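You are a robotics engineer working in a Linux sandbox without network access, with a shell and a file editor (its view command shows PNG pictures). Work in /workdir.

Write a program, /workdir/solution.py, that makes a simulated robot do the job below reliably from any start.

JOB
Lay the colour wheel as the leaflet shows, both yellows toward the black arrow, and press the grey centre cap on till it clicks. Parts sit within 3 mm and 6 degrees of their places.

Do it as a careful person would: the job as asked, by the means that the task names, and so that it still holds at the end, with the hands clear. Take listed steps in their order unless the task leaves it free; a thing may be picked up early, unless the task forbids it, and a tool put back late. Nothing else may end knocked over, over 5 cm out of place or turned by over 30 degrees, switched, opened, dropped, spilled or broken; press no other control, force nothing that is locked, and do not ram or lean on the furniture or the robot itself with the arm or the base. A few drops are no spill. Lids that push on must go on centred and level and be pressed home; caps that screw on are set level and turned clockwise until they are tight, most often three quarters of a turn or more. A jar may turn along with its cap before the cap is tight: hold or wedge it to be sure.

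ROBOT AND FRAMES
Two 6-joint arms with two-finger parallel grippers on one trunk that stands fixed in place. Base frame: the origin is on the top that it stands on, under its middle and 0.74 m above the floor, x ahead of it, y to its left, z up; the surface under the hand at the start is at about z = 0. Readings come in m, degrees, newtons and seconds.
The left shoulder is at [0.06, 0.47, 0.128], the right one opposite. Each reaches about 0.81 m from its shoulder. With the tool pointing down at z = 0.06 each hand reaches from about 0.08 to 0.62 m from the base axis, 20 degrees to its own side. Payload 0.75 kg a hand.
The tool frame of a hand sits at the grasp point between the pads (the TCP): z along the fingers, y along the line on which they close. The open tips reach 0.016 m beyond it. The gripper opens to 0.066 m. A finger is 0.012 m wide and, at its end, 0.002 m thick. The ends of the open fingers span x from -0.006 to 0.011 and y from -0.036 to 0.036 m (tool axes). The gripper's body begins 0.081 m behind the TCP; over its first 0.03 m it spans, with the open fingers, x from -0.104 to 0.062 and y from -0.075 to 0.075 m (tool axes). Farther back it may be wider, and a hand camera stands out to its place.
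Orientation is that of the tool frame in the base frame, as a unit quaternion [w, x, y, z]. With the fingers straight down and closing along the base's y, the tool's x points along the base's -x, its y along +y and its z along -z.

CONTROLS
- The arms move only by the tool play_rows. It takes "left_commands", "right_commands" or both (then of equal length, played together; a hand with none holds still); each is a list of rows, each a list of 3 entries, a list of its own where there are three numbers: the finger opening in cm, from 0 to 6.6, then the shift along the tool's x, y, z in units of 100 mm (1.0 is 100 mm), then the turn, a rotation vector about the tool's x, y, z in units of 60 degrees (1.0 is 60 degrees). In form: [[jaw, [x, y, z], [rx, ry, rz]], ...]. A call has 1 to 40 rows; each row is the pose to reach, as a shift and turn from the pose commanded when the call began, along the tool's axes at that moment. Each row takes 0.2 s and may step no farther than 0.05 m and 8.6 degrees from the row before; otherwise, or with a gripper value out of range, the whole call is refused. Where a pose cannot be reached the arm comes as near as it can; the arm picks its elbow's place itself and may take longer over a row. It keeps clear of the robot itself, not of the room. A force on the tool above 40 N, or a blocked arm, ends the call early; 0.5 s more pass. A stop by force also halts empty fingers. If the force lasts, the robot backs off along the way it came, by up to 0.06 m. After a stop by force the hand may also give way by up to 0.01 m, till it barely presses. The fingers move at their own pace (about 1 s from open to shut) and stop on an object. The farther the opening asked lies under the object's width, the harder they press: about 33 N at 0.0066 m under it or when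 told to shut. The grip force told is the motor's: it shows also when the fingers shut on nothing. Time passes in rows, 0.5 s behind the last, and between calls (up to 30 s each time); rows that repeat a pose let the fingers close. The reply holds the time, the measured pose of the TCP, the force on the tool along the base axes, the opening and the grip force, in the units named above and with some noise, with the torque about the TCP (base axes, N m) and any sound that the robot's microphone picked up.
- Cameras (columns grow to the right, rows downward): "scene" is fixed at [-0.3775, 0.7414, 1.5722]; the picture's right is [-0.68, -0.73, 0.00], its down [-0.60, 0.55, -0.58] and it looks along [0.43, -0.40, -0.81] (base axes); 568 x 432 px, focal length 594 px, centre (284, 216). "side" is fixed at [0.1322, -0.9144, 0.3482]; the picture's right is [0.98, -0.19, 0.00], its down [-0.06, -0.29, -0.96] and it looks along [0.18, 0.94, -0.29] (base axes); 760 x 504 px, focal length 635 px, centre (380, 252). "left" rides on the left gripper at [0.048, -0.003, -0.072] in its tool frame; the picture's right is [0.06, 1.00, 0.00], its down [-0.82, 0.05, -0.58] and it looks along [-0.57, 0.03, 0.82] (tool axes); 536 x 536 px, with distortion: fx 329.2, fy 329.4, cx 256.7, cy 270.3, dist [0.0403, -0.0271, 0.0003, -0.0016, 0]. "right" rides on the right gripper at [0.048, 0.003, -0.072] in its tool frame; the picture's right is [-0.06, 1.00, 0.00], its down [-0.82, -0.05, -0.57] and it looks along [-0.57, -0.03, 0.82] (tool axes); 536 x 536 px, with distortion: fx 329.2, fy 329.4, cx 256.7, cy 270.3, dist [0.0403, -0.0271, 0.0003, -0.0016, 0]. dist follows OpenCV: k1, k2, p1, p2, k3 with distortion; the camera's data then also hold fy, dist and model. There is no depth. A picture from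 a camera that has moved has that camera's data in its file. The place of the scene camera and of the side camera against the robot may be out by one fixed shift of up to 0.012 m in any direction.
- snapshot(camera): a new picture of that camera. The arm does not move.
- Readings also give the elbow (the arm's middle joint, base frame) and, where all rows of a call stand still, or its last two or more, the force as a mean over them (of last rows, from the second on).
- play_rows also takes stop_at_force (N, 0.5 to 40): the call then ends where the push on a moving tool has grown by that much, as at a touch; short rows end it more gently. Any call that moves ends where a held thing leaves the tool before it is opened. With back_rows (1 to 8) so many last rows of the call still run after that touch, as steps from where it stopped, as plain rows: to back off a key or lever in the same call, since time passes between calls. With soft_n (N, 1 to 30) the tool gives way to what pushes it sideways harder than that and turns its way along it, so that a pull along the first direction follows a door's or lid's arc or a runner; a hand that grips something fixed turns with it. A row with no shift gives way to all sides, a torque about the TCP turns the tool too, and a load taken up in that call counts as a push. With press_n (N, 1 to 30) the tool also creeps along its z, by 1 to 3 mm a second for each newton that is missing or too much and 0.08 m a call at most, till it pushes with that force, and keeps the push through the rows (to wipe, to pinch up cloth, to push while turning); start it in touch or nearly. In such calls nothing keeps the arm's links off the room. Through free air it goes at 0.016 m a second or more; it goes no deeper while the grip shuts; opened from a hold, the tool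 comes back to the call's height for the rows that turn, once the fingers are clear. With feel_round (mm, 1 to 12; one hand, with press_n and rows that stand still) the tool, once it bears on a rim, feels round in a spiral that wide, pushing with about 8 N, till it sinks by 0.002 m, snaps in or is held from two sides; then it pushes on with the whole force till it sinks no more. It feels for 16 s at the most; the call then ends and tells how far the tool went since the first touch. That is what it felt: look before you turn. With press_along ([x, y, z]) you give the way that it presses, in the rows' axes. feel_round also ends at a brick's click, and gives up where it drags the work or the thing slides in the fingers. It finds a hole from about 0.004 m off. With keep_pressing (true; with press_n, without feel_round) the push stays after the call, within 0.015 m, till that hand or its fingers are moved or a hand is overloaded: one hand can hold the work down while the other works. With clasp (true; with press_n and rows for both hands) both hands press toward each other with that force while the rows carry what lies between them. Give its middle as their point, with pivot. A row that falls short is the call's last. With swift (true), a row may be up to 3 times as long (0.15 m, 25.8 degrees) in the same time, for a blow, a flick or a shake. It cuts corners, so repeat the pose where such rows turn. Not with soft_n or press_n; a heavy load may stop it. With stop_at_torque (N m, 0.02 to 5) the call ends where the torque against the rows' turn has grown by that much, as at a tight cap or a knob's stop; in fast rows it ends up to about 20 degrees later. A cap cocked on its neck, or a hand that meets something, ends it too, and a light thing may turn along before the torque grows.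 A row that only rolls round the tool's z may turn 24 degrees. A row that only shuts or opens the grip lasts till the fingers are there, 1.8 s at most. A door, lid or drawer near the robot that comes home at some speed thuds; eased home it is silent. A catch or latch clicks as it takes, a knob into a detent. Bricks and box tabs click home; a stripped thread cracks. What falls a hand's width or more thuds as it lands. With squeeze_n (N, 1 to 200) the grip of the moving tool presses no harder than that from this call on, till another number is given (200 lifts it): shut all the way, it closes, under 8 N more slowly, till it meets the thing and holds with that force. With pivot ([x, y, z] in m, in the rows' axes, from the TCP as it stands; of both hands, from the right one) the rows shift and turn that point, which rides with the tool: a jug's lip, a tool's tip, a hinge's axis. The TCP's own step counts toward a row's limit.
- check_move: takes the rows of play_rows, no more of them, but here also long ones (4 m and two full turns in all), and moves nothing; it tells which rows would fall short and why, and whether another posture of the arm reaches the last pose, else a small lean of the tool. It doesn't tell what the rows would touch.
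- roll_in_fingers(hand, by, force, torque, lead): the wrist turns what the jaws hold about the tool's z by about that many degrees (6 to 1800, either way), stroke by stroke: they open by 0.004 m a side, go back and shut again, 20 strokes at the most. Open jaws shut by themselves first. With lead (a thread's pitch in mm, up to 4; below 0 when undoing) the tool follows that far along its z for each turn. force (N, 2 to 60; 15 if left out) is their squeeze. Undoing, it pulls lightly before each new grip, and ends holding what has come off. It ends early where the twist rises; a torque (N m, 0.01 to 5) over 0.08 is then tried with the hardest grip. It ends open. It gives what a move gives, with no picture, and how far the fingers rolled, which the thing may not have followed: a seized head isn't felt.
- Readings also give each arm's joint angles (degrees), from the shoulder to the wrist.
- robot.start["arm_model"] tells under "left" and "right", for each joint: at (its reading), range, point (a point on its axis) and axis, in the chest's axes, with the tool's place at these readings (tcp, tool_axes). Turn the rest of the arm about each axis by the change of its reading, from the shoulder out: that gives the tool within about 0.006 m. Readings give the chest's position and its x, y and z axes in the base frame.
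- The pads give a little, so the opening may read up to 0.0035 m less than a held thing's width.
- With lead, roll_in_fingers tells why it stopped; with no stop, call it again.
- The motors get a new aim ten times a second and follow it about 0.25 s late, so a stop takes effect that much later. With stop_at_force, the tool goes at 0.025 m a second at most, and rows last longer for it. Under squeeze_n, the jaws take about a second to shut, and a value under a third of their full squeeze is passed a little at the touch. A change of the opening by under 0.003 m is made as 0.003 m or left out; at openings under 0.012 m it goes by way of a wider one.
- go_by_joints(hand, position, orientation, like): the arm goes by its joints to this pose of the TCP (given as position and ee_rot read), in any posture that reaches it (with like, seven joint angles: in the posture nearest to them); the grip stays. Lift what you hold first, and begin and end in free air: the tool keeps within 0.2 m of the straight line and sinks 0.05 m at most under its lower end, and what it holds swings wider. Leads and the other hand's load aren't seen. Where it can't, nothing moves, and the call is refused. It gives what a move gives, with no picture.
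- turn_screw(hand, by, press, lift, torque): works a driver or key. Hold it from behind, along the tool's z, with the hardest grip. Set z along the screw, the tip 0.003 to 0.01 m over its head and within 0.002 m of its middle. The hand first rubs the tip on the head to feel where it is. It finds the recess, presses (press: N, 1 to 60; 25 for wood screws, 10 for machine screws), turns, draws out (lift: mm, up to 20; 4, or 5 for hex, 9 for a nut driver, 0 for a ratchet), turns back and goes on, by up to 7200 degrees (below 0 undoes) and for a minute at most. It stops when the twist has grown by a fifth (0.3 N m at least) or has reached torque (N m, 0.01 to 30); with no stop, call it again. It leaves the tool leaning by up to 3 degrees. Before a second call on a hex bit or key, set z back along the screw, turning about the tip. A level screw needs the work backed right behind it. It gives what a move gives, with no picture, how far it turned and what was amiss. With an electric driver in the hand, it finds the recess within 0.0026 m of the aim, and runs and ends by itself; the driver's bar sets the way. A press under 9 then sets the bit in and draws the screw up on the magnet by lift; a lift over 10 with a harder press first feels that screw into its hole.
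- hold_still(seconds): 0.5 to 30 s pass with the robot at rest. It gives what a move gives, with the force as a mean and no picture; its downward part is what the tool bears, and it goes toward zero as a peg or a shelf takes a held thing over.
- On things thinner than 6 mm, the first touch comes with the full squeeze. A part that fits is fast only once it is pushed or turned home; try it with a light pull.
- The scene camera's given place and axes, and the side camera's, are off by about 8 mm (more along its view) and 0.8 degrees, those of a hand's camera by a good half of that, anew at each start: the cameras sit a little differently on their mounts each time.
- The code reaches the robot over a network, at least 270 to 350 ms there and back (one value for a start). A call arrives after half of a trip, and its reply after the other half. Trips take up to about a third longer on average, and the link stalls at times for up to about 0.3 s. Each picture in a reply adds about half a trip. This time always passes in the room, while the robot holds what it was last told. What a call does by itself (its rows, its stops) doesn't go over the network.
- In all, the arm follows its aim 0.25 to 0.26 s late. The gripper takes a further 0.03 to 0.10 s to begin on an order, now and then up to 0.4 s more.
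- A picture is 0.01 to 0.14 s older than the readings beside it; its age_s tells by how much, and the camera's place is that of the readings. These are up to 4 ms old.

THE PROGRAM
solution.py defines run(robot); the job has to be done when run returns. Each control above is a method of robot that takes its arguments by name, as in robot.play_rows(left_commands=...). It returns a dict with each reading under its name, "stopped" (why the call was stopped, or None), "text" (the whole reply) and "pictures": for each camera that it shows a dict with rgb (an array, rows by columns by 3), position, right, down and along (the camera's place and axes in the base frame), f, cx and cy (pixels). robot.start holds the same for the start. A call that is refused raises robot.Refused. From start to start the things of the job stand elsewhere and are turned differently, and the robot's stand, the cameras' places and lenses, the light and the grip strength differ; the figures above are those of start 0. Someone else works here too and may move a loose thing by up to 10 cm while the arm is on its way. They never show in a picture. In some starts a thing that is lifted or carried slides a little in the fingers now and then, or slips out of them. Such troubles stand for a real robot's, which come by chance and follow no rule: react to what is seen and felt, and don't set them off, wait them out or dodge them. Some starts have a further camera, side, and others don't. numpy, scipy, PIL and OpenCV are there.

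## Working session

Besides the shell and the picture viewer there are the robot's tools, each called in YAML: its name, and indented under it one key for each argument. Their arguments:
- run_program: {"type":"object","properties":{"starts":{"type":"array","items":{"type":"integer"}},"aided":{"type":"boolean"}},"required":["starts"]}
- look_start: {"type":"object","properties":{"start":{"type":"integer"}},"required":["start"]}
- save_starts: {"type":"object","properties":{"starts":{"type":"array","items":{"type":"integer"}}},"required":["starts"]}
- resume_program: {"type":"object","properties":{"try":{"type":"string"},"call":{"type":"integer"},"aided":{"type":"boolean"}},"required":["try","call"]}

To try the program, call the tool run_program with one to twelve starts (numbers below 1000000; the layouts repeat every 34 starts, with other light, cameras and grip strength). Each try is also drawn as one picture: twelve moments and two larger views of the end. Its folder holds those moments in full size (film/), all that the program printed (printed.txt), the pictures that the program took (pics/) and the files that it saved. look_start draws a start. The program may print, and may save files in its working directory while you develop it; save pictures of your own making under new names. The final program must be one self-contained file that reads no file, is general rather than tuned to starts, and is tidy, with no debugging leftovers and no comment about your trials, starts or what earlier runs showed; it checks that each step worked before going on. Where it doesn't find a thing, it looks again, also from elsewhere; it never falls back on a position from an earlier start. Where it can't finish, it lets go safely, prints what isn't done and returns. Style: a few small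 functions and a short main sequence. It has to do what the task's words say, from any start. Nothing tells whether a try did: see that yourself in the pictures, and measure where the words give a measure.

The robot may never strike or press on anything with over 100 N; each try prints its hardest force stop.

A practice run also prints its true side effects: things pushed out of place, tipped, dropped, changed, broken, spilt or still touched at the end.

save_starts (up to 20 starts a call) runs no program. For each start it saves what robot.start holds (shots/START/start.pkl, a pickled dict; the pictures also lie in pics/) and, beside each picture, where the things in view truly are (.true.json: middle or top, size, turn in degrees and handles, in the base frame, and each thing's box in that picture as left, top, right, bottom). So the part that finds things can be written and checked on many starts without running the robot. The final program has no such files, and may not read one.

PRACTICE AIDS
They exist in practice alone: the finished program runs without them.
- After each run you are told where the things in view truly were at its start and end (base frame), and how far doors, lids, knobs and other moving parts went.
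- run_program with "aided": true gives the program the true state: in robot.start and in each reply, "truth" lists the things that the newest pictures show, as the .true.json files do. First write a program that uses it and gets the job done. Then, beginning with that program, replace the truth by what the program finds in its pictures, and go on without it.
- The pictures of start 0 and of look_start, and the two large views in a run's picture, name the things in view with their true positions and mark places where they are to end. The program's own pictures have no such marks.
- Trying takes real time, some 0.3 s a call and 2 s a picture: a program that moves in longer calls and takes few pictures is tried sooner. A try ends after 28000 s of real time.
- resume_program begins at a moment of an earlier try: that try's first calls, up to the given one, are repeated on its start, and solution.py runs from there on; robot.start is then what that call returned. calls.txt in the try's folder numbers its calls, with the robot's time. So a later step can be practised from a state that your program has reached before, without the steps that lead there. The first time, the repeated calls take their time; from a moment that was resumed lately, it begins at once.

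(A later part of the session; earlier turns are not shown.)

```bash
cd /workdir && cat src/e_*.py src/f_*.py src/g_*.py
```

```text
# ---------------------------------------------------------------- the board and the calibration

class Board:
    def __init__(self, parts):
        self.parts, self.pose = parts, None

    def edges(self, view, T, solids=()):
        """Edges from the pale top to something darker: its sides, the pockets, the parts in them."""
        eye, seated = view.eye(T), [p for p in self.parts if p.seated]
        rims, tops = [edges_of(SQUARE[::-1], 0, 0.005)], [np.zeros((0, 6))]
        for part in self.parts:
            rim, top = moved(part.seat, part.shape.rim), moved(part.seat, part.shape.top[::2])
            rims.append(rim[facing(rim, eye) > 0.1] if part.seated else rim)
            tops.append(top[(facing(top, eye) < 0) & part.seated])
        rims, tops = np.vstack(rims), np.vstack(tops)
        solids = [*solids, apply(T, PIN)] + [apply(T @ p.seat, p.shape.knob) for p in seated]
        above = [apply(T @ p.seat, at_height(inset(p.shape.outline, 0.001), p.shape.thick)) for p in seated]
        return np.vstack([rims[view.shows(apply(T, rims[:, :3]), solids + above)],
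                          tops[view.shows(apply(T, tops[:, :3]), solids)]])

    def pattern(self, yaw, pixel):
        """The pockets as a template, dark on pale."""
        half = round(0.128 / pixel)
        image = np.ones((2 * half + 1,) * 2, np.float32)
        for part in self.parts:
            corners = apply(turn(Z, yaw) @ part.seat, at_height(part.shape.pocket, 0))[:, :2] / pixel + half
            cv2.fillPoly(image, [np.round(corners * 16).astype(np.int32)], 0, cv2.LINE_8, 4)
        image -= cv2.GaussianBlur(image, (0, 0), 4)
        return image / np.linalg.norm(image)

    def search(self, view, guess, reach, yaws, scales=(1.0,)):
        """Match the pockets' pattern within reach of the guess, then fit all edges to the picture."""
        pixel, best = 0.002, (-np.inf, guess)
        for scale in scales:
            image, seen = view.from_above(view.pale, guess, (0.128 + reach) * scale, pixel * scale)
            image, seen = np.log(image + 20), seen.astype(np.float32)
            image = (image - cv2.GaussianBlur(image * seen, (0, 0), 4) / (cv2.GaussianBlur(seen, (0, 0), 4) + 1e-3)) * seen
            for yaw in yaws:
                scores = cv2.matchTemplate(image, self.pattern(yaw, pixel), cv2.TM_CCORR)
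                _, score, _, at = cv2.minMaxLoc(scores)
                if score > best[0]:
                    T = guess @ flat(*(np.array(at) - (len(scores) - 1) / 2) * pixel * scale, yaw)
                    T[:3, 3] += (T[:3, 3] - view.place[:3, 3]) * (1 / scale - 1)
                    best = score, T
        return fit(view, view.pale, best[1], lambda T: self.edges(view, T), (0.01, 0.01, 5, 5), (8, 6, 4, 3, 2, 1.5))


def find_board(arm, board):
    """Find the pockets; their pattern tells the board's turn up to a third of a circle."""
    for x, y, yaw in ((0.24, 0, 0), (0.25, 0.1, -15), (0.2, -0.05, 0), (0.33, 0.15, -30), (0.15, 0.15, 0)):
        arm.swing(down(x, y * arm.side, 0.27, yaw * arm.side, 5))
        view = arm.look()
        T, share = board.search(view, flat(x + 0.12, 0, 0, BOARD_TOP), 0.24, range(0, 120, 3), (0.93, 1, 1.07))
        if share > 0.5:
            board.pose = T
            return True
    return False


def board_viewpoints(arm, board, number):
    """Reachable places to see the board from, as unlike one another as can be, in a short round."""
    toward = unit((arm.shoulder[:3, 3] - board.pose[:3, 3]) * [1, 1, 0])
    choices = []
    for yaw, lean, roll, far in product(range(0, 360, 20), (-12, 8, 28), (-18, 0, 18), (0.11, 0.2)):
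        T = down(0, 0, 0, yaw, lean) @ turn(X, roll)
        T[:3, 3] = board.pose[:3, 3] + 0.04 * toward - far * (T[:3, :3] @ unit(np.array([-0.45, 0, 0.9])))
        if arm.reaches(T) and arm.joints(T)[2] > 35 and T[2, 3] > 0.105 and T[0, 3] < board.pose[0, 3] + 0.03:
            choices.append(arm.joints(T))
    chosen = [arm.q]
    while choices and len(chosen) <= number:
        gaps = np.linalg.norm((np.array(choices)[:, None] - chosen) * [3, 3, 2, 3, 3, 1], axis=2).min(1)
        chosen.append(choices.pop(gaps.argmax()))
    return sorted(chosen[1:], key=lambda q: q[5])


def fingertips(views):
    """Inner columns and top rows of the open fingers: the two patches that stay dark in all views."""
    bright = np.percentile([view.rgb[..., 0] for view in views], 80, axis=0)
    dark = cv2.morphologyEx((bright < 0.45 * np.median(bright[:150])).astype(np.uint8), cv2.MORPH_OPEN, np.ones((3, 3)))
    boxes = cv2.connectedComponentsWithStats(dark)[2][1:].tolist()
    left, right = sorted(sorted(boxes, key=lambda box: -box[4])[:2])
    return np.array([left[0] + left[2], right[0], left[1], right[1]]) - 0.5


def solve_errors(arm, board, sightings, tips, board_known):
    """Fit the arm's errors and the board's place to sightings (joint angles, board in the camera)."""
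    start, probe = flat(*board.pose[:2, 3], yaw_of(board.pose), BOARD_TOP), sightings[0][2]

    def place(x):
        return start @ flat(x[0] / 100, x[1] / 100, x[2])

    def misses(x):
        errors = x[3:] * ARM_LEEWAY
        camera = arm.camera(errors)
        found = [to_vector(inv(arm.tool(q, errors)) @ place(x) @ inv(camera @ seen)) / np.repeat([4e-4, 0.08], 3)
                 for q, seen, _ in sightings] + [x[3:], x[:3] * (30 if board_known else 0.1)]
        if tips is not None:
            right, left = (probe.project(finger) for finger in fingers(probe.place @ inv(camera), OPEN))
            found.append(([left[4, 0], right[4, 0], left[3, 1], right[3, 1]] - tips) / 1.5)
        return np.concatenate(found)

    x = np.r_[0, 0, 0, arm.errors / ARM_LEEWAY]
    for _ in range(5):
        miss, weight = misses(x), np.ones(len(misses(x)))
        weight[:6 * len(sightings)] = (1 + miss[:6 * len(sightings)] ** 2 / 9) ** -0.5
        x -= np.linalg.lstsq(slopes(misses, x) * weight[:, None], miss * weight, rcond=None)[0]
    arm.errors, board.pose = x[3:] * ARM_LEEWAY, place(x)


def calibrate(arm, board, board_known):
    """Learn where the arm and its camera truly are from many views of the board."""
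    sightings, views = [], []
    for q in board_viewpoints(arm, board, 12):
        arm.play([q])
        arm.settle(arm.tool(q), tries=1)
        views.append(arm.look())
        T, share = board.search(views[-1], board.pose, 0.06, range(-9, 10, 3), (0.88, 0.94, 1, 1.06, 1.12))
        if share > 0.5:
            sightings.append((arm.q, inv(views[-1].place) @ T, views[-1]))
            solve_errors(arm, board, sightings, None, board_known)
    if len(sightings) < 5:
        return None
    solve_errors(arm, board, sightings, fingertips(views), board_known)
    return sightings


def turn_to_arrow(board, sightings):
    """Of the three turns that fit the pockets, take the one with the black arrow ahead."""
    def darkness(third):
        shades = []
        for _, seen, view in sightings:
            T = view.place @ seen @ turn(Z, third)
            arrow, beside = apply(T, ARROW), apply(T, ARROW + [0.035, 0, 0])
            if view.shows(np.vstack([arrow, beside])).all():
                shades.append(1 - view.colours(arrow).mean() / view.colours(beside).mean())
        return np.median(shades) if shades else 0.25

    board.pose = board.pose @ turn(Z, max((0, 120, 240), key=darkness))


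# ---------------------------------------------------------------- finding the parts

Sighting = namedtuple("Sighting", "shape pose weight doubts")
PIXEL = 0.002


def edge_field(view, plane, half):
    """For each place on a plane, the doubled direction of the edge there, if there is one."""
    image, seen = view.from_above(view.contrast, plane, half, PIXEL / 2)
    image = cv2.GaussianBlur(image, (0, 0), 1)
    gx, gy = (cv2.Sobel(image, -1, *d) / 8 for d in ((1, 0), (0, 1)))
    xx, yy, xy = (gx * gx).sum(2), (gy * gy).sum(2), (gx * gy).sum(2)
    field = np.dstack([yy - xx, -2 * xy]) * (seen / (xx + yy + 9))[..., None]
    return np.ascontiguousarray(cv2.GaussianBlur(field, (0, 0), 1)[::2, ::2], np.float32)


def outline_matches(field, shape, yaws, least, number):
    """The best few places (x, y from the field's middle, yaw, score) for the shape's top outline."""
    half = int(shape.size / PIXEL) + 1
    padded, scores = np.pad(field, ((half, half), (half, half), (0, 0))), []
    for yaw in yaws:
        edges, template = moved(turn(Z, yaw), shape.top), np.zeros((2 * half + 1, 2 * half + 1, 2), np.float32)
        column, row = (np.round(edges[:, :2] / PIXEL).astype(int) + half).T
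        np.add.at(template, (row, column), np.c_[edges[:, 3] ** 2 - edges[:, 4] ** 2, 2 * edges[:, 3] * edges[:, 4]])
        scores.append(cv2.matchTemplate(padded, template, cv2.TM_CCORR) / len(edges))
    scores = np.array(scores)
    best = scores.max(0)
    peaks = np.argwhere((best == cv2.dilate(best, np.ones((7, 7)))) & (best > least))
    peaks = sorted(peaks.tolist(), key=lambda at: -best[tuple(at)])[:number]
    middle = (len(field) - 1) / 2
    return [((c - middle) * PIXEL, (r - middle) * PIXEL, yaws[scores[:, r, c].argmax()], best[r, c]) for r, c in peaks]


@cache
def printed(word):
    """A segment's label as it is printed, in pixels of half a millimetre."""
    ink = cv2.putText(np.zeros((140, 700), np.uint8), word.upper(), (10, 100), cv2.FONT_HERSHEY_SIMPLEX, 3, 255, 10)
    x, y, w, h = cv2.boundingRect(ink)
    across = min(39, round(9.5 * w / h))
    up = round(0.88 * across * h / w)
    ink = cv2.resize(ink[y:y + h, x:x + w], (2 * across + 1, 2 * up + 1), interpolation=cv2.INTER_AREA)
    ink = cv2.GaussianBlur(np.pad(ink.astype(np.float32), ((12 - up,), (43 - across,))), (0, 0), 1.6)
    return -ink if word in ("yellow", "amber", "orange", "lime") else ink


def read_label(view, T):
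    """How much the label of the segment at pose T looks like each colour's name."""
    x, y = np.meshgrid(0.0004 + np.arange(43, -44, -1) / 2000, 0.014 + np.arange(-12, 13) / 2000)
    points = apply(T, np.dstack([x, y, 0 * x + SEGMENT.thick]))
    seen = view.shows(points, [apply(T, SEGMENT.knob)])

    def letters(image):
        image = image - image[seen].sum() / max(1, seen.sum())
        return unit((image - 0.7 * (image * seen).mean(1, keepdims=True))[seen])

    label = letters(sample(view.rgb.mean(2), view.project(points)))
    return {word: seen.mean() * (label @ letters(printed(word))) for word in RING}


def doubts_about(view, shape, T):
    """For each colour, how much speaks against it; None if no such thing lies at pose T."""
    points = apply(T, shape.face)
    colours = view.colours(points)[view.shows(points)]
    if len(colours) < 0.3 * len(points):
        return None
    r, g, b = face = np.median(colours, 0)
    if np.mean(np.linalg.norm(colours - face, axis=1) < 0.16 * np.linalg.norm(face)) < 0.5:
        return None
    if shape is CAP:
        grey = np.ptp(face) < 0.25 * face.max() and 0.3 < face.max() / np.median(view.rgb[:200, :, 0]) < 1.1
        return {"grey": 0.0} if grey else None
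    knob = apply(T, [[0, 0, shape.height]])
    if view.shows(knob)[0] and view.colours(knob).min() < face.min() + 12:
        return None
    hue, clipped = np.degrees(np.arctan2(3 ** 0.5 * (g - b), 2 * r - g - b)), face.max() > 248
    label = read_label(view, T) if shape is SEGMENT else dict.fromkeys(RING, 0)
    slack = {colour: (16 if clipped else 9) if -10 < HUES[colour] < 60 else 18 for colour in RING}
    return {colour: min(12, (wrap(hue - HUES[colour]) / slack[colour]) ** 2) + 8 * (max(label.values()) - label[colour])
            for colour in RING}


def has_knob(view, sighting):
    """An empty pocket has a part's outline, but no knob."""
    def knob(T):
        return cylinder_edges(KNOB, Shape.thick, Shape.height - 0.0017, view.eye(T))

    return sighting.shape is CAP or fit(view, view.contrast, sighting.pose, knob, (0.001, 0.001, 1, 1), (3, 1.5))[1] > 0.6


def sightings_in(view, shapes, around, reach, yaws=None, leeway=(0.005, 0.004, 0.7, 5), least=0.5):
    """Things of these shapes that lie within reach of a pose, in its plane."""
    found, fields = [], {}
    for shape in shapes:
        if shape.thick not in fields:
            fields[shape.thick] = edge_field(view, around @ shift(z=shape.thick), reach + max(s.size for s in shapes))
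        matches = outline_matches(fields[shape.thick], shape, yaws or shape.yaws, least, 4 + int(40 * reach))
        for x, y, yaw, score in matches:
            T = around @ flat(x, y, yaw)
            if max(abs(x), abs(y)) > reach or doubts_about(view, shape, T) is None:
                continue
            pixels = 0.0016 * view.lens["f"] / np.linalg.norm(view.eye(T))
            T, share = fit(view, view.contrast, T, lambda T: shape.edges(view, T), leeway, (1 + 2 * pixels, 1 + pixels, 2, 1.5))
            doubts = doubts_about(view, shape, T)
            if share > 0.5 and doubts:
                found.append(Sighting(shape, T, score * share, doubts))
    return found


# ---------------------------------------------------------------- the table as a whole

LEAFLET_HALF, LEAFLET_HEIGHT, LEAFLET_LEAN = 0.21, 0.3, 28
SURVEY = ([(heading, 0.44, 0.27, 8) for heading in (-62, -43, -24, -5, 14)]
          + [(heading, 0.33, 0.28, 12) for heading in (18, -8, -34, -60, -86)]
          + [(heading, 0.23, 0.27, 18) for heading in (-95, -60, -25, 10)])


def column(x, y, radius, height):
    return np.vstack([at_height(polar(radius, range(0, 360, 15)) + [x, y], z) for z in np.arange(0, height, 0.02)])


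class Table:
    """All that is known of the scene."""

    def __init__(self, robot):
        self.steps = list_steps()
        self.parts = sum(self.steps, [])
        self.board = Board(self.parts[:-1])
        self.arms = [Arm(robot, hand) for hand in ("left", "right")]
        self.leaflet, self.working = None, list(self.arms)
        bases = [column(*arm.shoulder[:2, 3], *size) for arm in self.arms for size in ((0.1, 0.03), (0.065, 0.2))]
        self.obstacles = np.vstack([column(0, 0, 0.055, 0.13), *bases])

    def use(self, arm):
        """Have the other arm wait out of the way."""
        for other in self.working:
            if other is not arm:
                other.rise()
                other.park()
        self.working = [arm]

    def find_leaflet(self, views):
        """The leaflet leans back behind the board; its foot is a white line on the table."""
        middle, pixel, white, seen = shift(*self.board.pose[:2, 3] + [0.21, 0]), 0.004, 0, 0
        for view in views:
            image, shown = view.from_above(view.pale / (view.rgb.max(2) + 1), middle, 0.36, pixel)
            white, seen = white + ((image > 0.7) - 0.5) * shown, seen + shown

        def match(yaw):
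            strip = np.zeros((121, 121), np.float32)
            for front, beyond, value in ((-0.016, 0.02, -1), (0, 0, 1.5)):
                corners = np.c_[[front, 0.012, 0.012, front], np.array([-1, -1, 1, 1]) * (LEAFLET_HALF + beyond)]
                corners = apply(turn(Z, yaw), at_height(corners, 0))[:, :2] / pixel + 60
                cv2.fillPoly(strip, [np.round(corners).astype(np.int32)], value)
            _, score, _, at = cv2.minMaxLoc(cv2.matchTemplate(np.float32(white / (seen + 1)), strip, cv2.TM_CCORR))
            return score, *(np.array(at) - 30) * pixel, yaw

        self.leaflet = middle @ flat(*max(map(match, range(-30, 31, 2)))[1:])
        sheet = list(product([0], np.linspace(-1, 1, 29) * LEAFLET_HALF, np.linspace(0, LEAFLET_HEIGHT, 21)))
        self.obstacles = np.vstack([self.obstacles, apply(self.leaflet @ turn(Y, LEAFLET_LEAN), sheet)])

    def behind_leaflet(self, view, T):
        corners = list(product([0], [-LEAFLET_HALF, LEAFLET_HALF], [0.004, LEAFLET_HEIGHT]))
        sheet = apply(self.leaflet @ turn(Y, LEAFLET_LEAN + 5), corners)
        return apply(inv(self.leaflet), T[:3, 3])[0] > 0 and not view.shows(T[None, :3, 3], [sheet])[0]

    def over_board(self, T):
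        return abs(apply(inv(self.board.pose), T[:3, 3])[:2]).max() < BOARD_HALF

    def loose(self):
        return [part for part in self.parts if not part.seated]

    def on_table(self, view):
        """The loose things that a view shows on the table top."""
        ahead = view.place[:3, 3] - view.place[:3, 2] * view.place[2, 3] / view.place[2, 2]
        shapes = list(dict.fromkeys(part.shape for part in self.loose()))
        return [s for s in sightings_in(view, shapes, shift(*ahead[:2]), 0.25)
                if not self.over_board(s.pose) and not self.behind_leaflet(view, s.pose)]

    def on_board(self, view, shape):
        """The loose things of this shape that a view shows on the board."""
        taken = [self.board.pose @ part.seat for part in self.parts if part.seated]
        found = sightings_in(view, [shape], self.board.pose, BOARD_HALF + 0.02, leeway=(0.005, 0.008, 8, 5), least=0.4)
        return [s for s in found if all(np.linalg.norm((s.pose - T)[:3, 3]) > 0.012 for T in taken) and has_knob(view, s)]

    def identify(self, sightings):
        """Merge the sightings and give each loose part the thing that suits it best."""
        groups, parts = [], self.loose()
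        for s in sorted(sightings, key=lambda s: -s.weight):
            group = next((g for g in groups if distance(g[0].pose, s.pose) < 0.022), None)
            if group is None:
                groups.append([s])
            elif group[0].shape is s.shape:
                group.append(s)

        def merit(part, group):
            if group[0].shape is not part.shape:
                return 0
            weights = [s.weight for s in group]
            doubt = np.average([s.doubts[part.colour] for s in group], weights=weights)
            expected = part.pose is not None and distance(part.pose, group[0].pose) < 0.015
            return max(0, 8 * max(weights) + min(2, sum(weights)) + 2 * expected - 1 - doubt)

        merits = np.array([[merit(part, group) for group in groups] for part in parts])
        for i, j in zip(*linear_sum_assignment(merits, maximize=True)):
            if merits[i, j] > 0:
                parts[i].pose = groups[j][0].pose

    def look_around(self, arm, aside=0, near=None):
        """Views of all that lies within the arm's reach, or of what lies near a pose."""
        self.use(arm)
        places, views = [arm.around(*place) @ turn(Z, aside) for place in SURVEY], []
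        if near is not None:
            places = sorted(places, key=lambda T: distance(T @ shift(-0.04), near))[:5]
        arm.rise()
        for T in filter(arm.reaches, places):
            arm.swing(T)
            views.append(arm.look())
        return views
```

```bash
cd /workdir && cat src/h_*.py src/i_*.py src/j_*.py src/k_*.py; cat dev/dbg.py dev/t_cap.py dev/show.py dev/lib.py
```

```text
# ---------------------------------------------------------------- planning

GRASP_YAWS, GRASP_LEANS = range(0, 360, 15), (0, 8, -8, 16, -16, 24, -24)
PAD = shift(0.003, 0, 0.010)
CARRY = 0.06
# Boxes that hold the fingers, their roots and the gripper's body (tool frame).
HAND_LOW = np.array([[-15, -45, -30], [-30, -75, -81], [-104, -75, -200]]) / 1000
HAND_HIGH = np.array([[15, 45, 16], [30, 75, -30], [75, 75, -75]]) / 1000
BODY_CORNERS = np.array(list(product([-0.104, 0.062], [-0.075, 0.075], [-0.081])))

Move = namedtuple("Move", "arm grasp goal final")


def clearance(tool, obstacles):
    points = apply(inv(tool), obstacles)[:, None]
    return np.linalg.norm(np.maximum(HAND_LOW - points, points - HAND_HIGH).clip(0), axis=2).min()


def grasp_of(shape, yaw, lean):
    """The tool's pose in the frame of the thing that it holds."""
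    return down(0, 0, shape.grip, yaw, lean) @ inv(PAD)


def raised(T):
    """A thing's pose at the height where it passes over all others."""
    return shift(z=CARRY - T[2, 3]) @ T


def strain(arm, tool, hover, obstacles):
    """How awkward it is to work at a pose and to hover over it: near the joints' ends or an obstacle."""
    q = np.array([arm.joints(tool), arm.joints(hover)])
    spare = np.minimum(q - LOWEST, HIGHEST - q).min(0)
    if not spare.min() > 2:
        return np.inf
    room = clearance(tool, obstacles)
    return (max(0, 25 - spare[2]) / 7) ** 2 + max(0, 10 - spare.min()) + max(0, 0.025 - room) ** 2 * 4e4


def grasp_costs(table, shape, T):
    """The cost of each grasp (arm, yaw, lean) of a shape at pose T."""
    costs = np.full((2, len(GRASP_YAWS), len(GRASP_LEANS)), np.inf)
    near = table.obstacles[np.linalg.norm(table.obstacles[:, :2] - T[:2, 3], axis=1).argsort()[:300]]
    for a, i, j in np.ndindex(costs.shape):
        arm, lean = table.arms[a], GRASP_LEANS[j]
        if distance(arm.shoulder, T) < 0.7:
            grasp = grasp_of(shape, GRASP_YAWS[i], lean)
            costs[a, i, j] = (strain(arm, T @ grasp, raised(T) @ grasp, near)
                              + (lean / (16 if lean > 0 else 10)) ** 2 + distance(arm.shoulder, T))
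    return costs


def every_way_round(T, costs):
    return [(T @ turn(Z, yaw), np.roll(costs, -i, 1)) for i, yaw in enumerate(GRASP_YAWS)]


def room_at(table, part, T):
    """How far the part at pose T would lie from everything else on the table."""
    outline = apply(T, part.shape.top[::3, :3])
    others = [apply(p.pose, p.shape.top[::3, :3]) for p in table.loose() if p is not part and p.pose is not None]
    others = np.vstack([*others, table.obstacles[table.obstacles[:, 2] < 0.01]])
    off_board = (abs(apply(inv(table.board.pose), outline)[:, :2]) - BOARD_HALF).max(1).min()
    return min(off_board, np.linalg.norm(outline[:, None, :2] - others[:, :2], axis=2).min())


def resting_places(table, part):
    """Free places on the table to lay the part for a new grasp, with the costs of their grasps."""
    spots = [shift(x, y) for x in np.arange(0.08, 0.42, 0.02) for y in np.arange(-0.36, 0.37, 0.02)]
    spots = [T for T in spots if min(distance(T, arm.shoulder) for arm in table.arms) > 0.22]
    chosen, places = [], []
    for T in sorted(spots, key=lambda T: max(distance(T, arm.shoulder) for arm in table.arms)):
        if len(chosen) < 14 and all(distance(T, other) > 0.035 for other in chosen) and not table.over_board(T):
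            free = [room_at(table, part, T @ turn(Z, yaw)) > 0.012 for yaw in GRASP_YAWS]
            if any(free):
                chosen.append(T)
                places += compress(every_way_round(T, grasp_costs(table, part.shape, T)), free)
    return places


def plan(table, part):
    """The best next move of a part: into its seat, or to where it can be grasped better."""
    seat = table.board.pose @ part.seat
    here = grasp_costs(table, part.shape, part.pose)
    seats = every_way_round(seat, grasp_costs(table, part.shape, seat))[:None if part.shape is CAP else 1]
    at_seat = 2 * np.min([costs for _, costs in seats], 0)
    options = [(here + 2 * costs, T, True) for T, costs in seats]
    if (here + at_seat).min() > at_seat.min() + 7:
        options += [(here + costs + (costs + at_seat).min() + 5, T, False) for T, costs in resting_places(table, part)]
    costs, goal, final = min(options, key=lambda option: option[0].min())
    a, i, j = np.unravel_index(costs.argmin(), costs.shape)
    if np.isfinite(costs.min()):
        return Move(table.arms[a], grasp_of(part.shape, GRASP_YAWS[i], GRASP_LEANS[j]), goal, final)
    return None


# ---------------------------------------------------------------- picking and carrying

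TIPS = np.array([[x, y, 0.016] for x in (-0.006, 0.011) for y in (-0.036, 0.036)])


class Setback(Exception):
    """A step did not work out."""


def travel(table, arm, T, load=TIPS):
    """Go to a pose by the shortest way on which the hand and its load (tool frame) keep clear."""
    def room(q):
        tool = arm.tool(q)
        points = apply(tool, load)
        beside = np.linalg.norm(points[:, None] - table.obstacles, axis=2).min()
        return min(clearance(tool, table.obstacles) - 0.02, beside - 0.025, points[:, 2].min() - CARRY, 0)

    table.use(arm)
    start, goal = arm.q, arm.joints(T)
    least = min(room(start), room(goal)) - 0.003
    for first, second in sorted(product((0, 0.2, 0.5, 1), repeat=2), key=sum):
        route = [start, drawn_in(start, first), drawn_in(goal, second), goal]
        if all(room(q) > least for a, b in zip(route, route[1:]) for q in short_steps(a, b)):
            break
    arm.play(route[1:] + [goal])


def see_near(view, part, T):
    """The part's pose, if the view shows it near the pose T."""
    lying = tilt_of(T) < 3 and T[2, 3] < 0.009
    around, leeway = (level(T, 0), (0.004, 0.004, 0.5, 4)) if lying else (T, (0.004, 0.006, 5, 4))
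    found = sightings_in(view, [part.shape], around, 0.02, [0] if part.shape is CAP else range(-12, 13, 3), leeway, 0.4)
    found = [s for s in found if s.doubts[part.colour] < min(6, min(s.doubts.values()) + 2.5)]
    return max(found, key=lambda s: s.weight).pose if found else None


class Grip:
    """A part in a hand, and how it sits there (its pose in the tool's frame)."""

    def __init__(self, table, arm, part):
        self.table, self.arm, self.part, self.shape = table, arm, part, part.shape
        self.held = inv(arm.tool()) @ part.pose
        self.held[1, 3] = 0

    def pose(self):
        return self.arm.tool() @ self.held

    def firm(self):
        return self.arm.jaw == 0 and abs(self.arm.gap - self.shape.width + 0.001) < 0.004

    def look(self):
        view = self.arm.look()
        T, share = best_fit(view, view.contrast, self.pose(), lambda T: self.shape.edges(view, T), self.shape.slack)
        log('   held', view.n, mm(inv(self.pose()) @ T), '%.2f' % share)
        if share < 0.4 or not self.firm():
            raise Setback("it is not seen in the hand")
        self.held = inv(self.arm.tool()) @ T
        return view

    def see_seat(self):
        """Where the part has to go, from the same picture that shows how it is held."""
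        seat = see_board(self.table, self.look(), self.shape.solids(self.pose())) @ self.part.seat
        log('   part in seat', mm(inv(seat) @ self.pose()))
        return seat @ turn(Z, yaw_of(self.pose()) - yaw_of(seat)) if self.shape is CAP else seat

    def slide(self, T, step=0.006):
        self.arm.slide(T @ inv(self.held), step)

    def carry(self, T):
        travel(self.table, self.arm, raised(T) @ inv(self.held), apply(self.held, self.shape.body))

    def lay_down(self, T):
        self.carry(T)
        self.slide(shift(z=-0.002) @ T)
        self.part.pose = level(self.pose(), T[2, 3])
        let_go(self.arm, self.shape)


def see_board(table, view, solids):
    """The board's pose as this view shows it."""
    board = table.board
    T, share = best_fit(view, view.pale, board.pose, lambda T: board.edges(view, T, solids), (0.003, 0.001, 0.3, 1))
    log('   board', mm(inv(board.pose) @ T), '%.2f' % share)
    if share < 0.4:
        raise Setback("the board is not where it was")
    board.pose = level(T, BOARD_TOP)
    return T


def let_go(arm, shape):
    arm.set_jaw(shape.width + 0.012)
    arm.slide(shift(z=max(0.005, CARRY + 0.02 - arm.tool()[2, 3])) @ arm.tool(), 0.01)
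    arm.set_jaw(OPEN)


def pick(table, part, move):
    """Look at the part from close by, go down and shut the fingers."""
    arm, shape = move.arm, part.shape
    travel(table, arm, raised(part.pose) @ move.grasp)
    view = arm.look()
    seen = see_near(view, part, part.pose)
    if seen is None:
        raise Setback("it is not where it was")
    log('  seen', view.n, mm(inv(part.pose) @ seen), 'abs', mm(seen)[:3])
    part.pose = seen @ turn(Z, yaw_of(part.pose) - yaw_of(seen)) if shape is CAP else seen
    tool = part.pose @ move.grasp
    arm.jaw = shape.width + 0.018
    arm.settle(shift(z=0.032) @ tool)
    for _ in range(3):
        arm.slide(tool)
        if distance(arm.tool(), tool) < 0.0025 and abs(arm.tool()[2, 3] - tool[2, 3]) < 0.0015:
            break
    arm.set_jaw(0)
    log('  gap', arm.gap, arm.reply[arm.hand + '_grasp_force'], mm(inv(part.pose) @ arm.tool() @ inv(move.grasp)))
    return Grip(table, arm, part)


# ---------------------------------------------------------------- seating the parts

TILT = 9


def dipped(seat, corner, back, depth, tilt):
    """A part's pose with one corner low: back from its place, at a depth under the pocket's rim."""
    return seat @ corner @ shift(-back, 0, POCKET_DEPTH - depth) @ turn(Y, tilt) @ inv(corner)


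def stands_out(shape, T, seat):
    """How high the highest corner of a part at pose T lies over the pocket's floor."""
    return apply(inv(seat) @ T, at_height(shape.outline, 0))[:, 2].max()


def ways_in(grip, seat):
    """The corners that may lead, each with its tilt; those that the arm draws toward itself come first."""
    def spare(way):
        tools = [dipped(seat, way[0], 0, depth, way[1]) @ inv(grip.held) for depth in (0, -0.02)]
        q = np.array([grip.arm.joints(tool) for tool in tools])
        return min(np.minimum(q - LOWEST, HIGHEST - q).min() - 3, 1000 * clearance(tools[0], grip.table.obstacles) - 5,
                   1000 * (apply(tools[0], BODY_CORNERS)[:, 2].min() - seat[2, 3] - Shape.height) - 3)

    toward = unit(grip.arm.shoulder[:3, 3] - seat[:3, 3])
    corners = sorted(grip.shape.corners, key=lambda corner: -(seat @ corner)[:3, 0] @ toward)
    ways = [next((way for way in product([corner], (TILT, 7, 5)) if spare(way) > 0), None) for corner in corners]
    return [way for way in ways if way][:2] or [(corners[0], 4)]


def sink(grip, T, low_enough):
    """Lower the part toward pose T by small steps of the shoulder, till it is low enough or rests."""
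    arm = grip.arm
    q = arm.joints(T @ inv(grip.held))
    q[1] += 0.5 * friction(q)[1]
    for _ in range(8):
        above = grip.pose()[2, 3] - T[2, 3]
        if above < low_enough:
            return
        arm.play([q, q])
        q[1] += np.degrees(0.7 * np.clip(above, 0.001, 0.003) / distance(arm.shoulder, T))


def insert(grip, seat, corner, tilt):
    """Dip one corner into the pocket, draw it into the pocket's corner and lay the part flat."""
    arm, off_pin = grip.arm, 0.001 * (grip.shape is KITE)
    arm.settle(dipped(seat @ shift(y=5 * off_pin), corner, 0.003, -0.02, tilt) @ inv(grip.held), 0.0015)
    seat = grip.see_seat()
    def rel(): return mm(inv(seat @ corner) @ grip.pose() @ corner)
    low, inside = (dipped(seat @ shift(y=off_pin), corner, 0.003, depth, tilt) for depth in (-0.004, 0.0025))
    for _ in range(4):
        grip.slide(low)
        if distance(grip.pose(), low) < 0.0013:
            break
    log('    low', rel())
    sink(grip, inside, 0.0008)
    log('    dip', rel(), 0)
    push = 2.5 * (seat @ corner)[:3, 0]
    arm.wriggle([arm.pushing(dipped(seat, corner, 0.003 * (1 - t), 0.003, tilt), grip.held, t * push)
                 for t in np.linspace(0.25, 2, 8).clip(0, 1)], 0.6)
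    log('    push', rel())
    arm.wriggle([arm.pushing(dipped(seat, corner, 0, 0.003 + 0.003 * min(1, t), tilt * max(0, 1 - t)), grip.held,
                             push * min(1, 3 - 2 * t) - 2.5 * t * Z) for t in np.linspace(0.1, 1.5, 15)], 0.6)
    log('    level', rel(), arm.reply[arm.hand + '_ft_force'])


def see_seated(table, view, part):
    """Whether the view shows the part flat in its seat; notes where it is seen."""
    shape, guess = part.shape, table.board.pose @ part.seat
    T, share = max((best_fit(view, view.contrast, T, lambda T: shape.edges(view, T), (0.002, 0.003, 3, 3))
                    for T in (guess, part.pose)), key=lambda found: found[1])
    seat = see_board(table, view, shape.solids(T)) @ part.seat
    part.pose = T
    log('RESULT', view.n, part.name, mm(inv(seat) @ T), '%.2f' % share, '%.1f' % (1000 * stands_out(shape, T, seat)))
    return share > 0.5 and distance(T, seat) < 0.003 and stands_out(shape, T, seat) < 0.004


def put_in(grip, seat):
    """Seat a part in its pocket, let go and check."""
    grip.carry(seat)
    seat = grip.see_seat()
    for k, (corner, tilt) in enumerate(islice(cycle(ways_in(grip, seat)), 5)):
        log('  try', k, 'corner heading', round(wrap(yaw_of(seat @ corner) - grip.arm.q[0])), tilt)
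        insert(grip, seat, corner, tilt)
        seat = grip.see_seat()
        log('OUT', grip.part.name, k, stands_out(grip.shape, grip.pose(), seat) < 0.0045, mm(inv(seat) @ grip.pose()))
        if stands_out(grip.shape, grip.pose(), seat) < 0.0045:
            grip.part.pose = grip.pose()
            let_go(grip.arm, grip.shape)
            grip.part.seated = see_seated(grip.table, grip.arm.look(), grip.part)
            return
        grip.slide(shift(z=0.025) @ grip.pose())
    raise Setback("it does not go into its pocket")


def cap_on(grip, seat):
    arm = grip.arm
    def rel(): return mm(inv(seat) @ grip.pose())
    def heard(): return [l for l in arm.reply['text'].split('\n') if not l.startswith(('left', 'right', 'chest', 'time'))]
    grip.carry(seat)
    seat = grip.see_seat()
    arm.settle(seat @ shift(z=0.036) @ inv(grip.held), 0.001)
    seat = grip.see_seat()
    for _ in range(6):
        grip.slide(seat @ shift(z=0.018))
        log('    low', rel())
        if distance(grip.pose(), seat) < 0.0007:
            break
    seat = grip.see_seat()
    sink(grip, seat @ shift(z=0.011), 0.001)
    log('    sunk', rel(), heard())
    seat = grip.see_seat()
    for force in (2, 4, 6, 9, 12, 16, 20, 25, 30):
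        arm.wriggle([arm.pushing(seat @ shift(z=max(0, rel()[2] / 1000 - 0.003)), grip.held, -force * Z)] * 4, 0.6)
        log('    press', force, rel(), arm.reply[arm.hand + '_ft_force'], heard())
        seat = grip.see_seat()
        if 'click' in arm.reply['text']:
            break
    arm.play([arm.q] * 2)
    grip.part.pose = grip.pose()
    let_go(arm, CAP)
    see_seated(grip.table, arm.look(), grip.part)
    grip.part.seated = True


# ---------------------------------------------------------------- the job

class GiveUp(Exception):
    """The job cannot be finished."""


def survey(table):
    """Find the board, calibrate both arms on it and find the leaflet and the parts."""
    board, sightings, views = table.board, [], []
    for arm in table.arms:
        table.use(arm)
        arm.swing(arm.around(-50, 0.35, 0.28, 10))
        found = (board.pose is not None or find_board(arm, board)) and calibrate(arm, board, bool(sightings))
        if not found:
            raise GiveUp("the board was not found")
        sightings += found
        views += table.look_around(arm)
    turn_to_arrow(board, sightings)
    table.find_leaflet(views)
    table.identify([s for view in views for s in table.on_table(view)])
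    log('board',mm(board.pose),'leaflet',mm(table.leaflet),'missing',[p.name for p in table.parts if p.pose is None])


def search(table, part):
    """Look for a part: near its last place, on the board, then everywhere and from other sides."""
    last, part.pose = part.pose, None
    arms = table.arms if last is None else sorted(table.arms, key=lambda arm: distance(arm.shoulder, last))
    for arm, aside, near in [(arms[0], 0, last)] + [(arm, aside, None) for aside in (20, -25) for arm in arms]:
        views = table.look_around(arm, aside, near)
        table.identify([s for view in views for s in table.on_table(view) + table.on_board(view, part.shape)])
        log('search', part.name, arm.hand, aside, [v.n for v in views], part.pose is not None and mm(part.pose))
        if part.pose is not None:
            return
    raise GiveUp(f"the {part.name} was not found")


def move_once(table, part):
    """Take the part to its seat, or to a better place to take it from. Tells whether that went well."""
    move, grip = plan(table, part), None
    if move is None:
        raise GiveUp(f"the {part.name} is out of reach")
    log(part.name, move.arm.hand, move.final, mm(move.grasp)[3:], move.arm.joints(move.goal @ move.grasp).round())
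    try:
        grip = pick(table, part, move)
        if not grip.firm():
            raise Setback("the fingers missed it")
        grip.slide(raised(part.pose), 0.01)
        grip.look()
        if not move.final:
            grip.lay_down(move.goal)
        elif part.shape is CAP:
            cap_on(grip, move.goal)
        else:
            put_in(grip, move.goal)
        return True
    except (Setback, Stopped) as trouble:
        print(f"The {part.name} needs another try: {trouble}")
        log('FAIL', part.name, repr(trouble), _NV[0], move.arm.reply['text'][-300:].replace('\n', '|'))
        if grip and grip.firm():
            grip.lay_down(part.pose)
        else:
            part.pose = grip.pose() if grip and move.arm.jaw == 0 else part.pose
            let_go(move.arm, part.shape)
        return False


def lay(table, part):
    known = part.pose is not None
    for _ in range(10):
        if not known:
            search(table, part)
        known = move_once(table, part)
        if part.seated:
            return
    raise GiveUp(f"the {part.name} could not be seated")


def run(robot):
    table = Table(robot)
    try:
        survey(table)
        for part in table.parts:
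            lay(table, part)
    except GiveUp as reason:
        print(f"Stopped, as {reason}. Not done:", ", ".join(part.name for part in table.loose()))
    table.use(None)

# ---- debug
import pickle as _pk, sys as _sys, time as _time, os as _os
np.set_printoptions(precision=2,suppress=True,linewidth=200)
_LOG=open('log.txt','w')
def log(*a):
    print(*a,file=_LOG); _LOG.flush()
def mm(T): return np.r_[T[:3,3]*1000,to_vector(T)[3:]].round(2)
_NV=[0]
_look=Arm.look
def _look2(self):
    v=_look(self); v.n=_NV[0]; _NV[0]+=1; v.q=self.q.copy(); v.hand=self.hand; v.gap=self.gap; v.tool=self.tool()
    _pk.dump(dict(pic=v.lens,place=v.place,tool=v.tool,gap=v.gap,q=v.q,hand=v.hand),open('v%04d.pkl'%v.n,'wb'))
    return v
Arm.look=_look2
def run(robot):
    table = Table(robot)
    survey(table)
    for part in table.parts[:3]+table.parts[-1:]:
        lay(table, part)
    table.use(None)
exec(open('/workdir/dev/lib.py').read())
run=glob.glob('/workdir/runs/'+sys.argv[1])[0]; ims=[]
for n in sys.argv[2:]:
    v=load(run,int(n)); im=np.ascontiguousarray(v.lens['rgb'][...,::-1]); cv2.putText(im,n,(5,20),0,.7,(255,255,255),2); ims.append(im)
sheet(ims,min(3,len(ims)))
import glob,pickle,sys,time
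for f in sorted(glob.glob('/workdir/src/[a-y]_*.py')): exec(compile(open(f).read(),f,'exec'))
np.set_printoptions(precision=2,suppress=True,linewidth=200)
def mm(T): return np.r_[T[:3,3]*1000,to_vector(T)[3:]].round(2)
def load(run,n):
    d=pickle.load(open(f'{run}/v{n:04d}.pkl','rb')); v=View(d['pic'],d['place'],fingers(d['tool'],d['gap'])); v.n=n; v.tool=d['tool']; v.hand=d['hand']; v.gap=d['gap']; return v
def draw(v,items,zoom=2,crop=None,at=None):
    im=cv2.resize(v.lens['rgb'][...,::-1],None,fx=zoom,fy=zoom,interpolation=cv2.INTER_CUBIC); U=[]
    for pts,col in items:
        u=(v.project(pts)+.5)*zoom-.5; U.append(u)
        for a in u: cv2.circle(im,(int(round(a[0])),int(round(a[1]))),1,col,-1)
    if crop:
        c=(np.vstack(U[:1]).mean(0) if at is None else np.array(at)*zoom).astype(int).clip(crop,len(im)-crop); im=im[c[1]-crop:c[1]+crop,c[0]-crop:c[0]+crop]
    return np.ascontiguousarray(im)
def sheet(ims,n,name='a'):
    ims=list(ims)
    while len(ims)%n: ims.append(0*ims[0])
    cv2.imwrite(f'/workdir/v/{name}.jpg',np.vstack([np.hstack(ims[i:i+n]) for i in range(0,len(ims),n)]),[1,88])
```

```bash
cd /workdir && python3 dev/show.py 021_start35 71 72 74 76 82 88 && cp v/a.jpg v/b.jpg; ls runs/021_start35 | grep -v pkl; grep -n -A40 "grey cap" runs/021_start35/log.txt | cut -c1-220 | head -60
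```

```text
calls.txt
film
film.png
log.txt
pics
printed.txt
solution.py
65:grey cap left True [163.13 -67.57  11.41] [-44.  40.  73.  -8.  66. -85.]
66-  seen 71 [ 3.08 -1.12 -0.62 -0.03 -0.06  0.  ] abs [608.99 308.11   1.79]
67-  gap 0.0223 23.7 [ 1.   -0.71 -0.1   0.07 -0.01  0.06]
68-   held 72 [ 1.24 -0.84  0.35 -0.01 -0.01 -0.  ] 0.65
69-   held 73 [ 0.4   0.15  0.74 -0.02 -0.02 -0.  ] 0.96
70-   board [-0.21  0.14 -0.03  0.07  0.16 -0.06] 0.81
71-   part in seat [ 1.07  1.07 30.16 -0.62  0.39  0.35]
72-   held 74 [ 0.07 -0.02  0.16 -0.01  0.    0.  ] 0.92
73-   board [-0.04  0.05 -0.09  0.08  0.14  0.03] 0.82
74-   part in seat [ 0.4  -0.38 35.6  -0.08  0.15  0.36]
75-    low [ 0.96  0.31 18.47 -0.01 -0.03 -0.11]
76-    low [ 1.64  0.65 18.85  0.05 -0.22  0.31]
77-    low [ 0.56 -0.1  17.97 -0.01 -0.03 -0.11]
78-   held 75 [-0.01  0.    0.08 -0.01  0.01 -0.  ] 1.00
79-   board [-0.2   0.11 -0.14  0.07  0.12 -0.02] 0.75
80-   part in seat [ 0.75 -0.86 18.26 -0.05 -0.06  0.3 ]
81-    sunk [-0.04  3.9  11.77  0.1  -0.06  0.39] []
82-   held 76 [ 0.17 -0.09 -0.02  0.    0.   -0.  ] 0.33
83:FAIL grey cap Setback('it is not seen in the hand') 77 .066|right_grasp_force: 0.1|right_joint angles: [-30.8, -3.0, 0.0, 81.0, 4.4, 117.6, 2.3]|right_elbow: [0.098, -0.4919, 0.4309]|left joints allow a turn about the
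84:search grey cap left 0 [77, 78, 79, 80, 81] [609.99 303.09   1.3    0.02  -0.01  -0.01]
85:grey cap left True [147.88 -85.38  20.78] [-41.  44.  68. -15.  73. -65.]
86:FAIL grey cap Setback('it is not where it was') 83 _gap: 0.066|right_grasp_force: 0.0|right_joint angles: [-30.8, -3.0, 0.0, 81.0, 4.4, 117.6, 2.3]|right_elbow: [0.098, -0.4919, 0.4309]|left joints allow a turn about 
87:search grey cap left 0 [83, 84, 85, 86, 87] [610.46 302.89   1.22   0.01   0.    -0.  ]
88:grey cap left True [147.88 -85.38  20.78] [-41.  44.  68. -15.  73. -65.]
89:FAIL grey cap Setback('it is not where it was') 89 _gap: 0.066|right_grasp_force: 0.1|right_joint angles: [-30.8, -3.0, 0.0, 81.0, 4.4, 117.6, 2.3]|right_elbow: [0.098, -0.4919, 0.4309]|left joints allow a turn about 
90:search grey cap left 0 [89, 90, 91, 92, 93] [610.43 303.23   0.96   0.03   0.     0.01]
91:grey cap left True [147.88 -85.38  20.78] [-41.  44.  68. -15.  73. -65.]
92:FAIL grey cap Setback('it is not where it was') 95 _gap: 0.066|right_grasp_force: 0.1|right_joint angles: [-30.8, -3.0, 0.0, 81.0, 4.4, 117.6, 2.3]|right_elbow: [0.098, -0.4919, 0.4309]|left joints allow a turn about 
93:search grey cap left 0 [95, 96, 97, 98, 99] [610.36 302.69   1.15   0.02  -0.01  -0.06]
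94:grey cap left True [147.88 -85.38  20.78] [-41.  44.  68. -15.  73. -65.]
95:FAIL grey cap Setback('it is not where it was') 101 _gap: 0.066|right_grasp_force: 0.1|right_joint angles: [-30.8, -3.0, 0.0, 81.0, 4.4, 117.6, 2.3]|right_elbow: [0.098, -0.4919, 0.4309]|left joints allow a turn about
96:search grey cap left 0 [101, 102, 103, 104, 105] [610.77 301.95   0.81  -0.    -0.    -0.09]
97:grey cap left True [147.88 -85.38  20.78] [-41.  44.  68. -15.  73. -65.]
98:FAIL grey cap Setback('it is not where it was') 107 _gap: 0.066|right_grasp_force: 0.0|right_joint angles: [-30.8, -3.0, 0.0, 81.0, 4.4, 117.6, 2.3]|right_elbow: [0.098, -0.4919, 0.4309]|left joints allow a turn about
99:search grey cap left 0 [107, 108, 109, 110, 111] [610.5  301.71   1.28  -0.     0.01  -0.04]
100:grey cap left True [147.88 -85.38  20.78] [-41.  44.  68. -15.  73. -65.]
101:FAIL grey cap Setback('it is not where it was') 113 _gap: 0.066|right_grasp_force: 0.0|right_joint angles: [-30.8, -3.0, 0.0, 81.0, 4.4, 117.6, 2.3]|right_elbow: [0.098, -0.4919, 0.4309]|left joints allow a turn abou
102:search grey cap left 0 [113, 114, 115, 116, 117] [610.21 303.19   1.44   0.01   0.    -0.02]
103:grey cap left True [147.88 -85.38  20.78] [-41.  44.  68. -15.  73. -65.]
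104:FAIL grey cap Setback('it is not where it was') 119 _gap: 0.066|right_grasp_force: 0.1|right_joint angles: [-30.8, -3.0, 0.0, 81.0, 4.4, 117.6, 2.3]|right_elbow: [0.098, -0.4919, 0.4309]|left joints allow a turn abou
105:search grey cap left 0 [119, 120, 121, 122, 123] [610.47 302.94   0.94   0.02   0.    -0.02]
106:grey cap left True [147.88 -85.38  20.78] [-41.  44.  68. -15.  73. -65.]
107:FAIL grey cap Setback('it is not where it was') 125 _gap: 0.066|right_grasp_force: 0.0|right_joint angles: [-30.8, -3.0, 0.0, 81.0, 4.4, 117.6, 2.3]|right_elbow: [0.098, -0.4919, 0.4309]|left joints allow a turn abou
108:search grey cap left 0 [125, 126, 127, 128, 129] [610.99 302.81   0.61   0.     0.01  -0.04]
109:grey cap left True [147.88 -85.38  20.78] [-41.  44.  68. -15.  73. -65.]
110:FAIL grey cap Setback('it is not where it was') 131 _gap: 0.066|right_grasp_force: 0.0|right_joint angles: [-30.8, -3.0, 0.0, 81.0, 4.4, 117.6, 2.3]|right_elbow: [0.098, -0.4919, 0.4309]|left joints allow a turn abou
```

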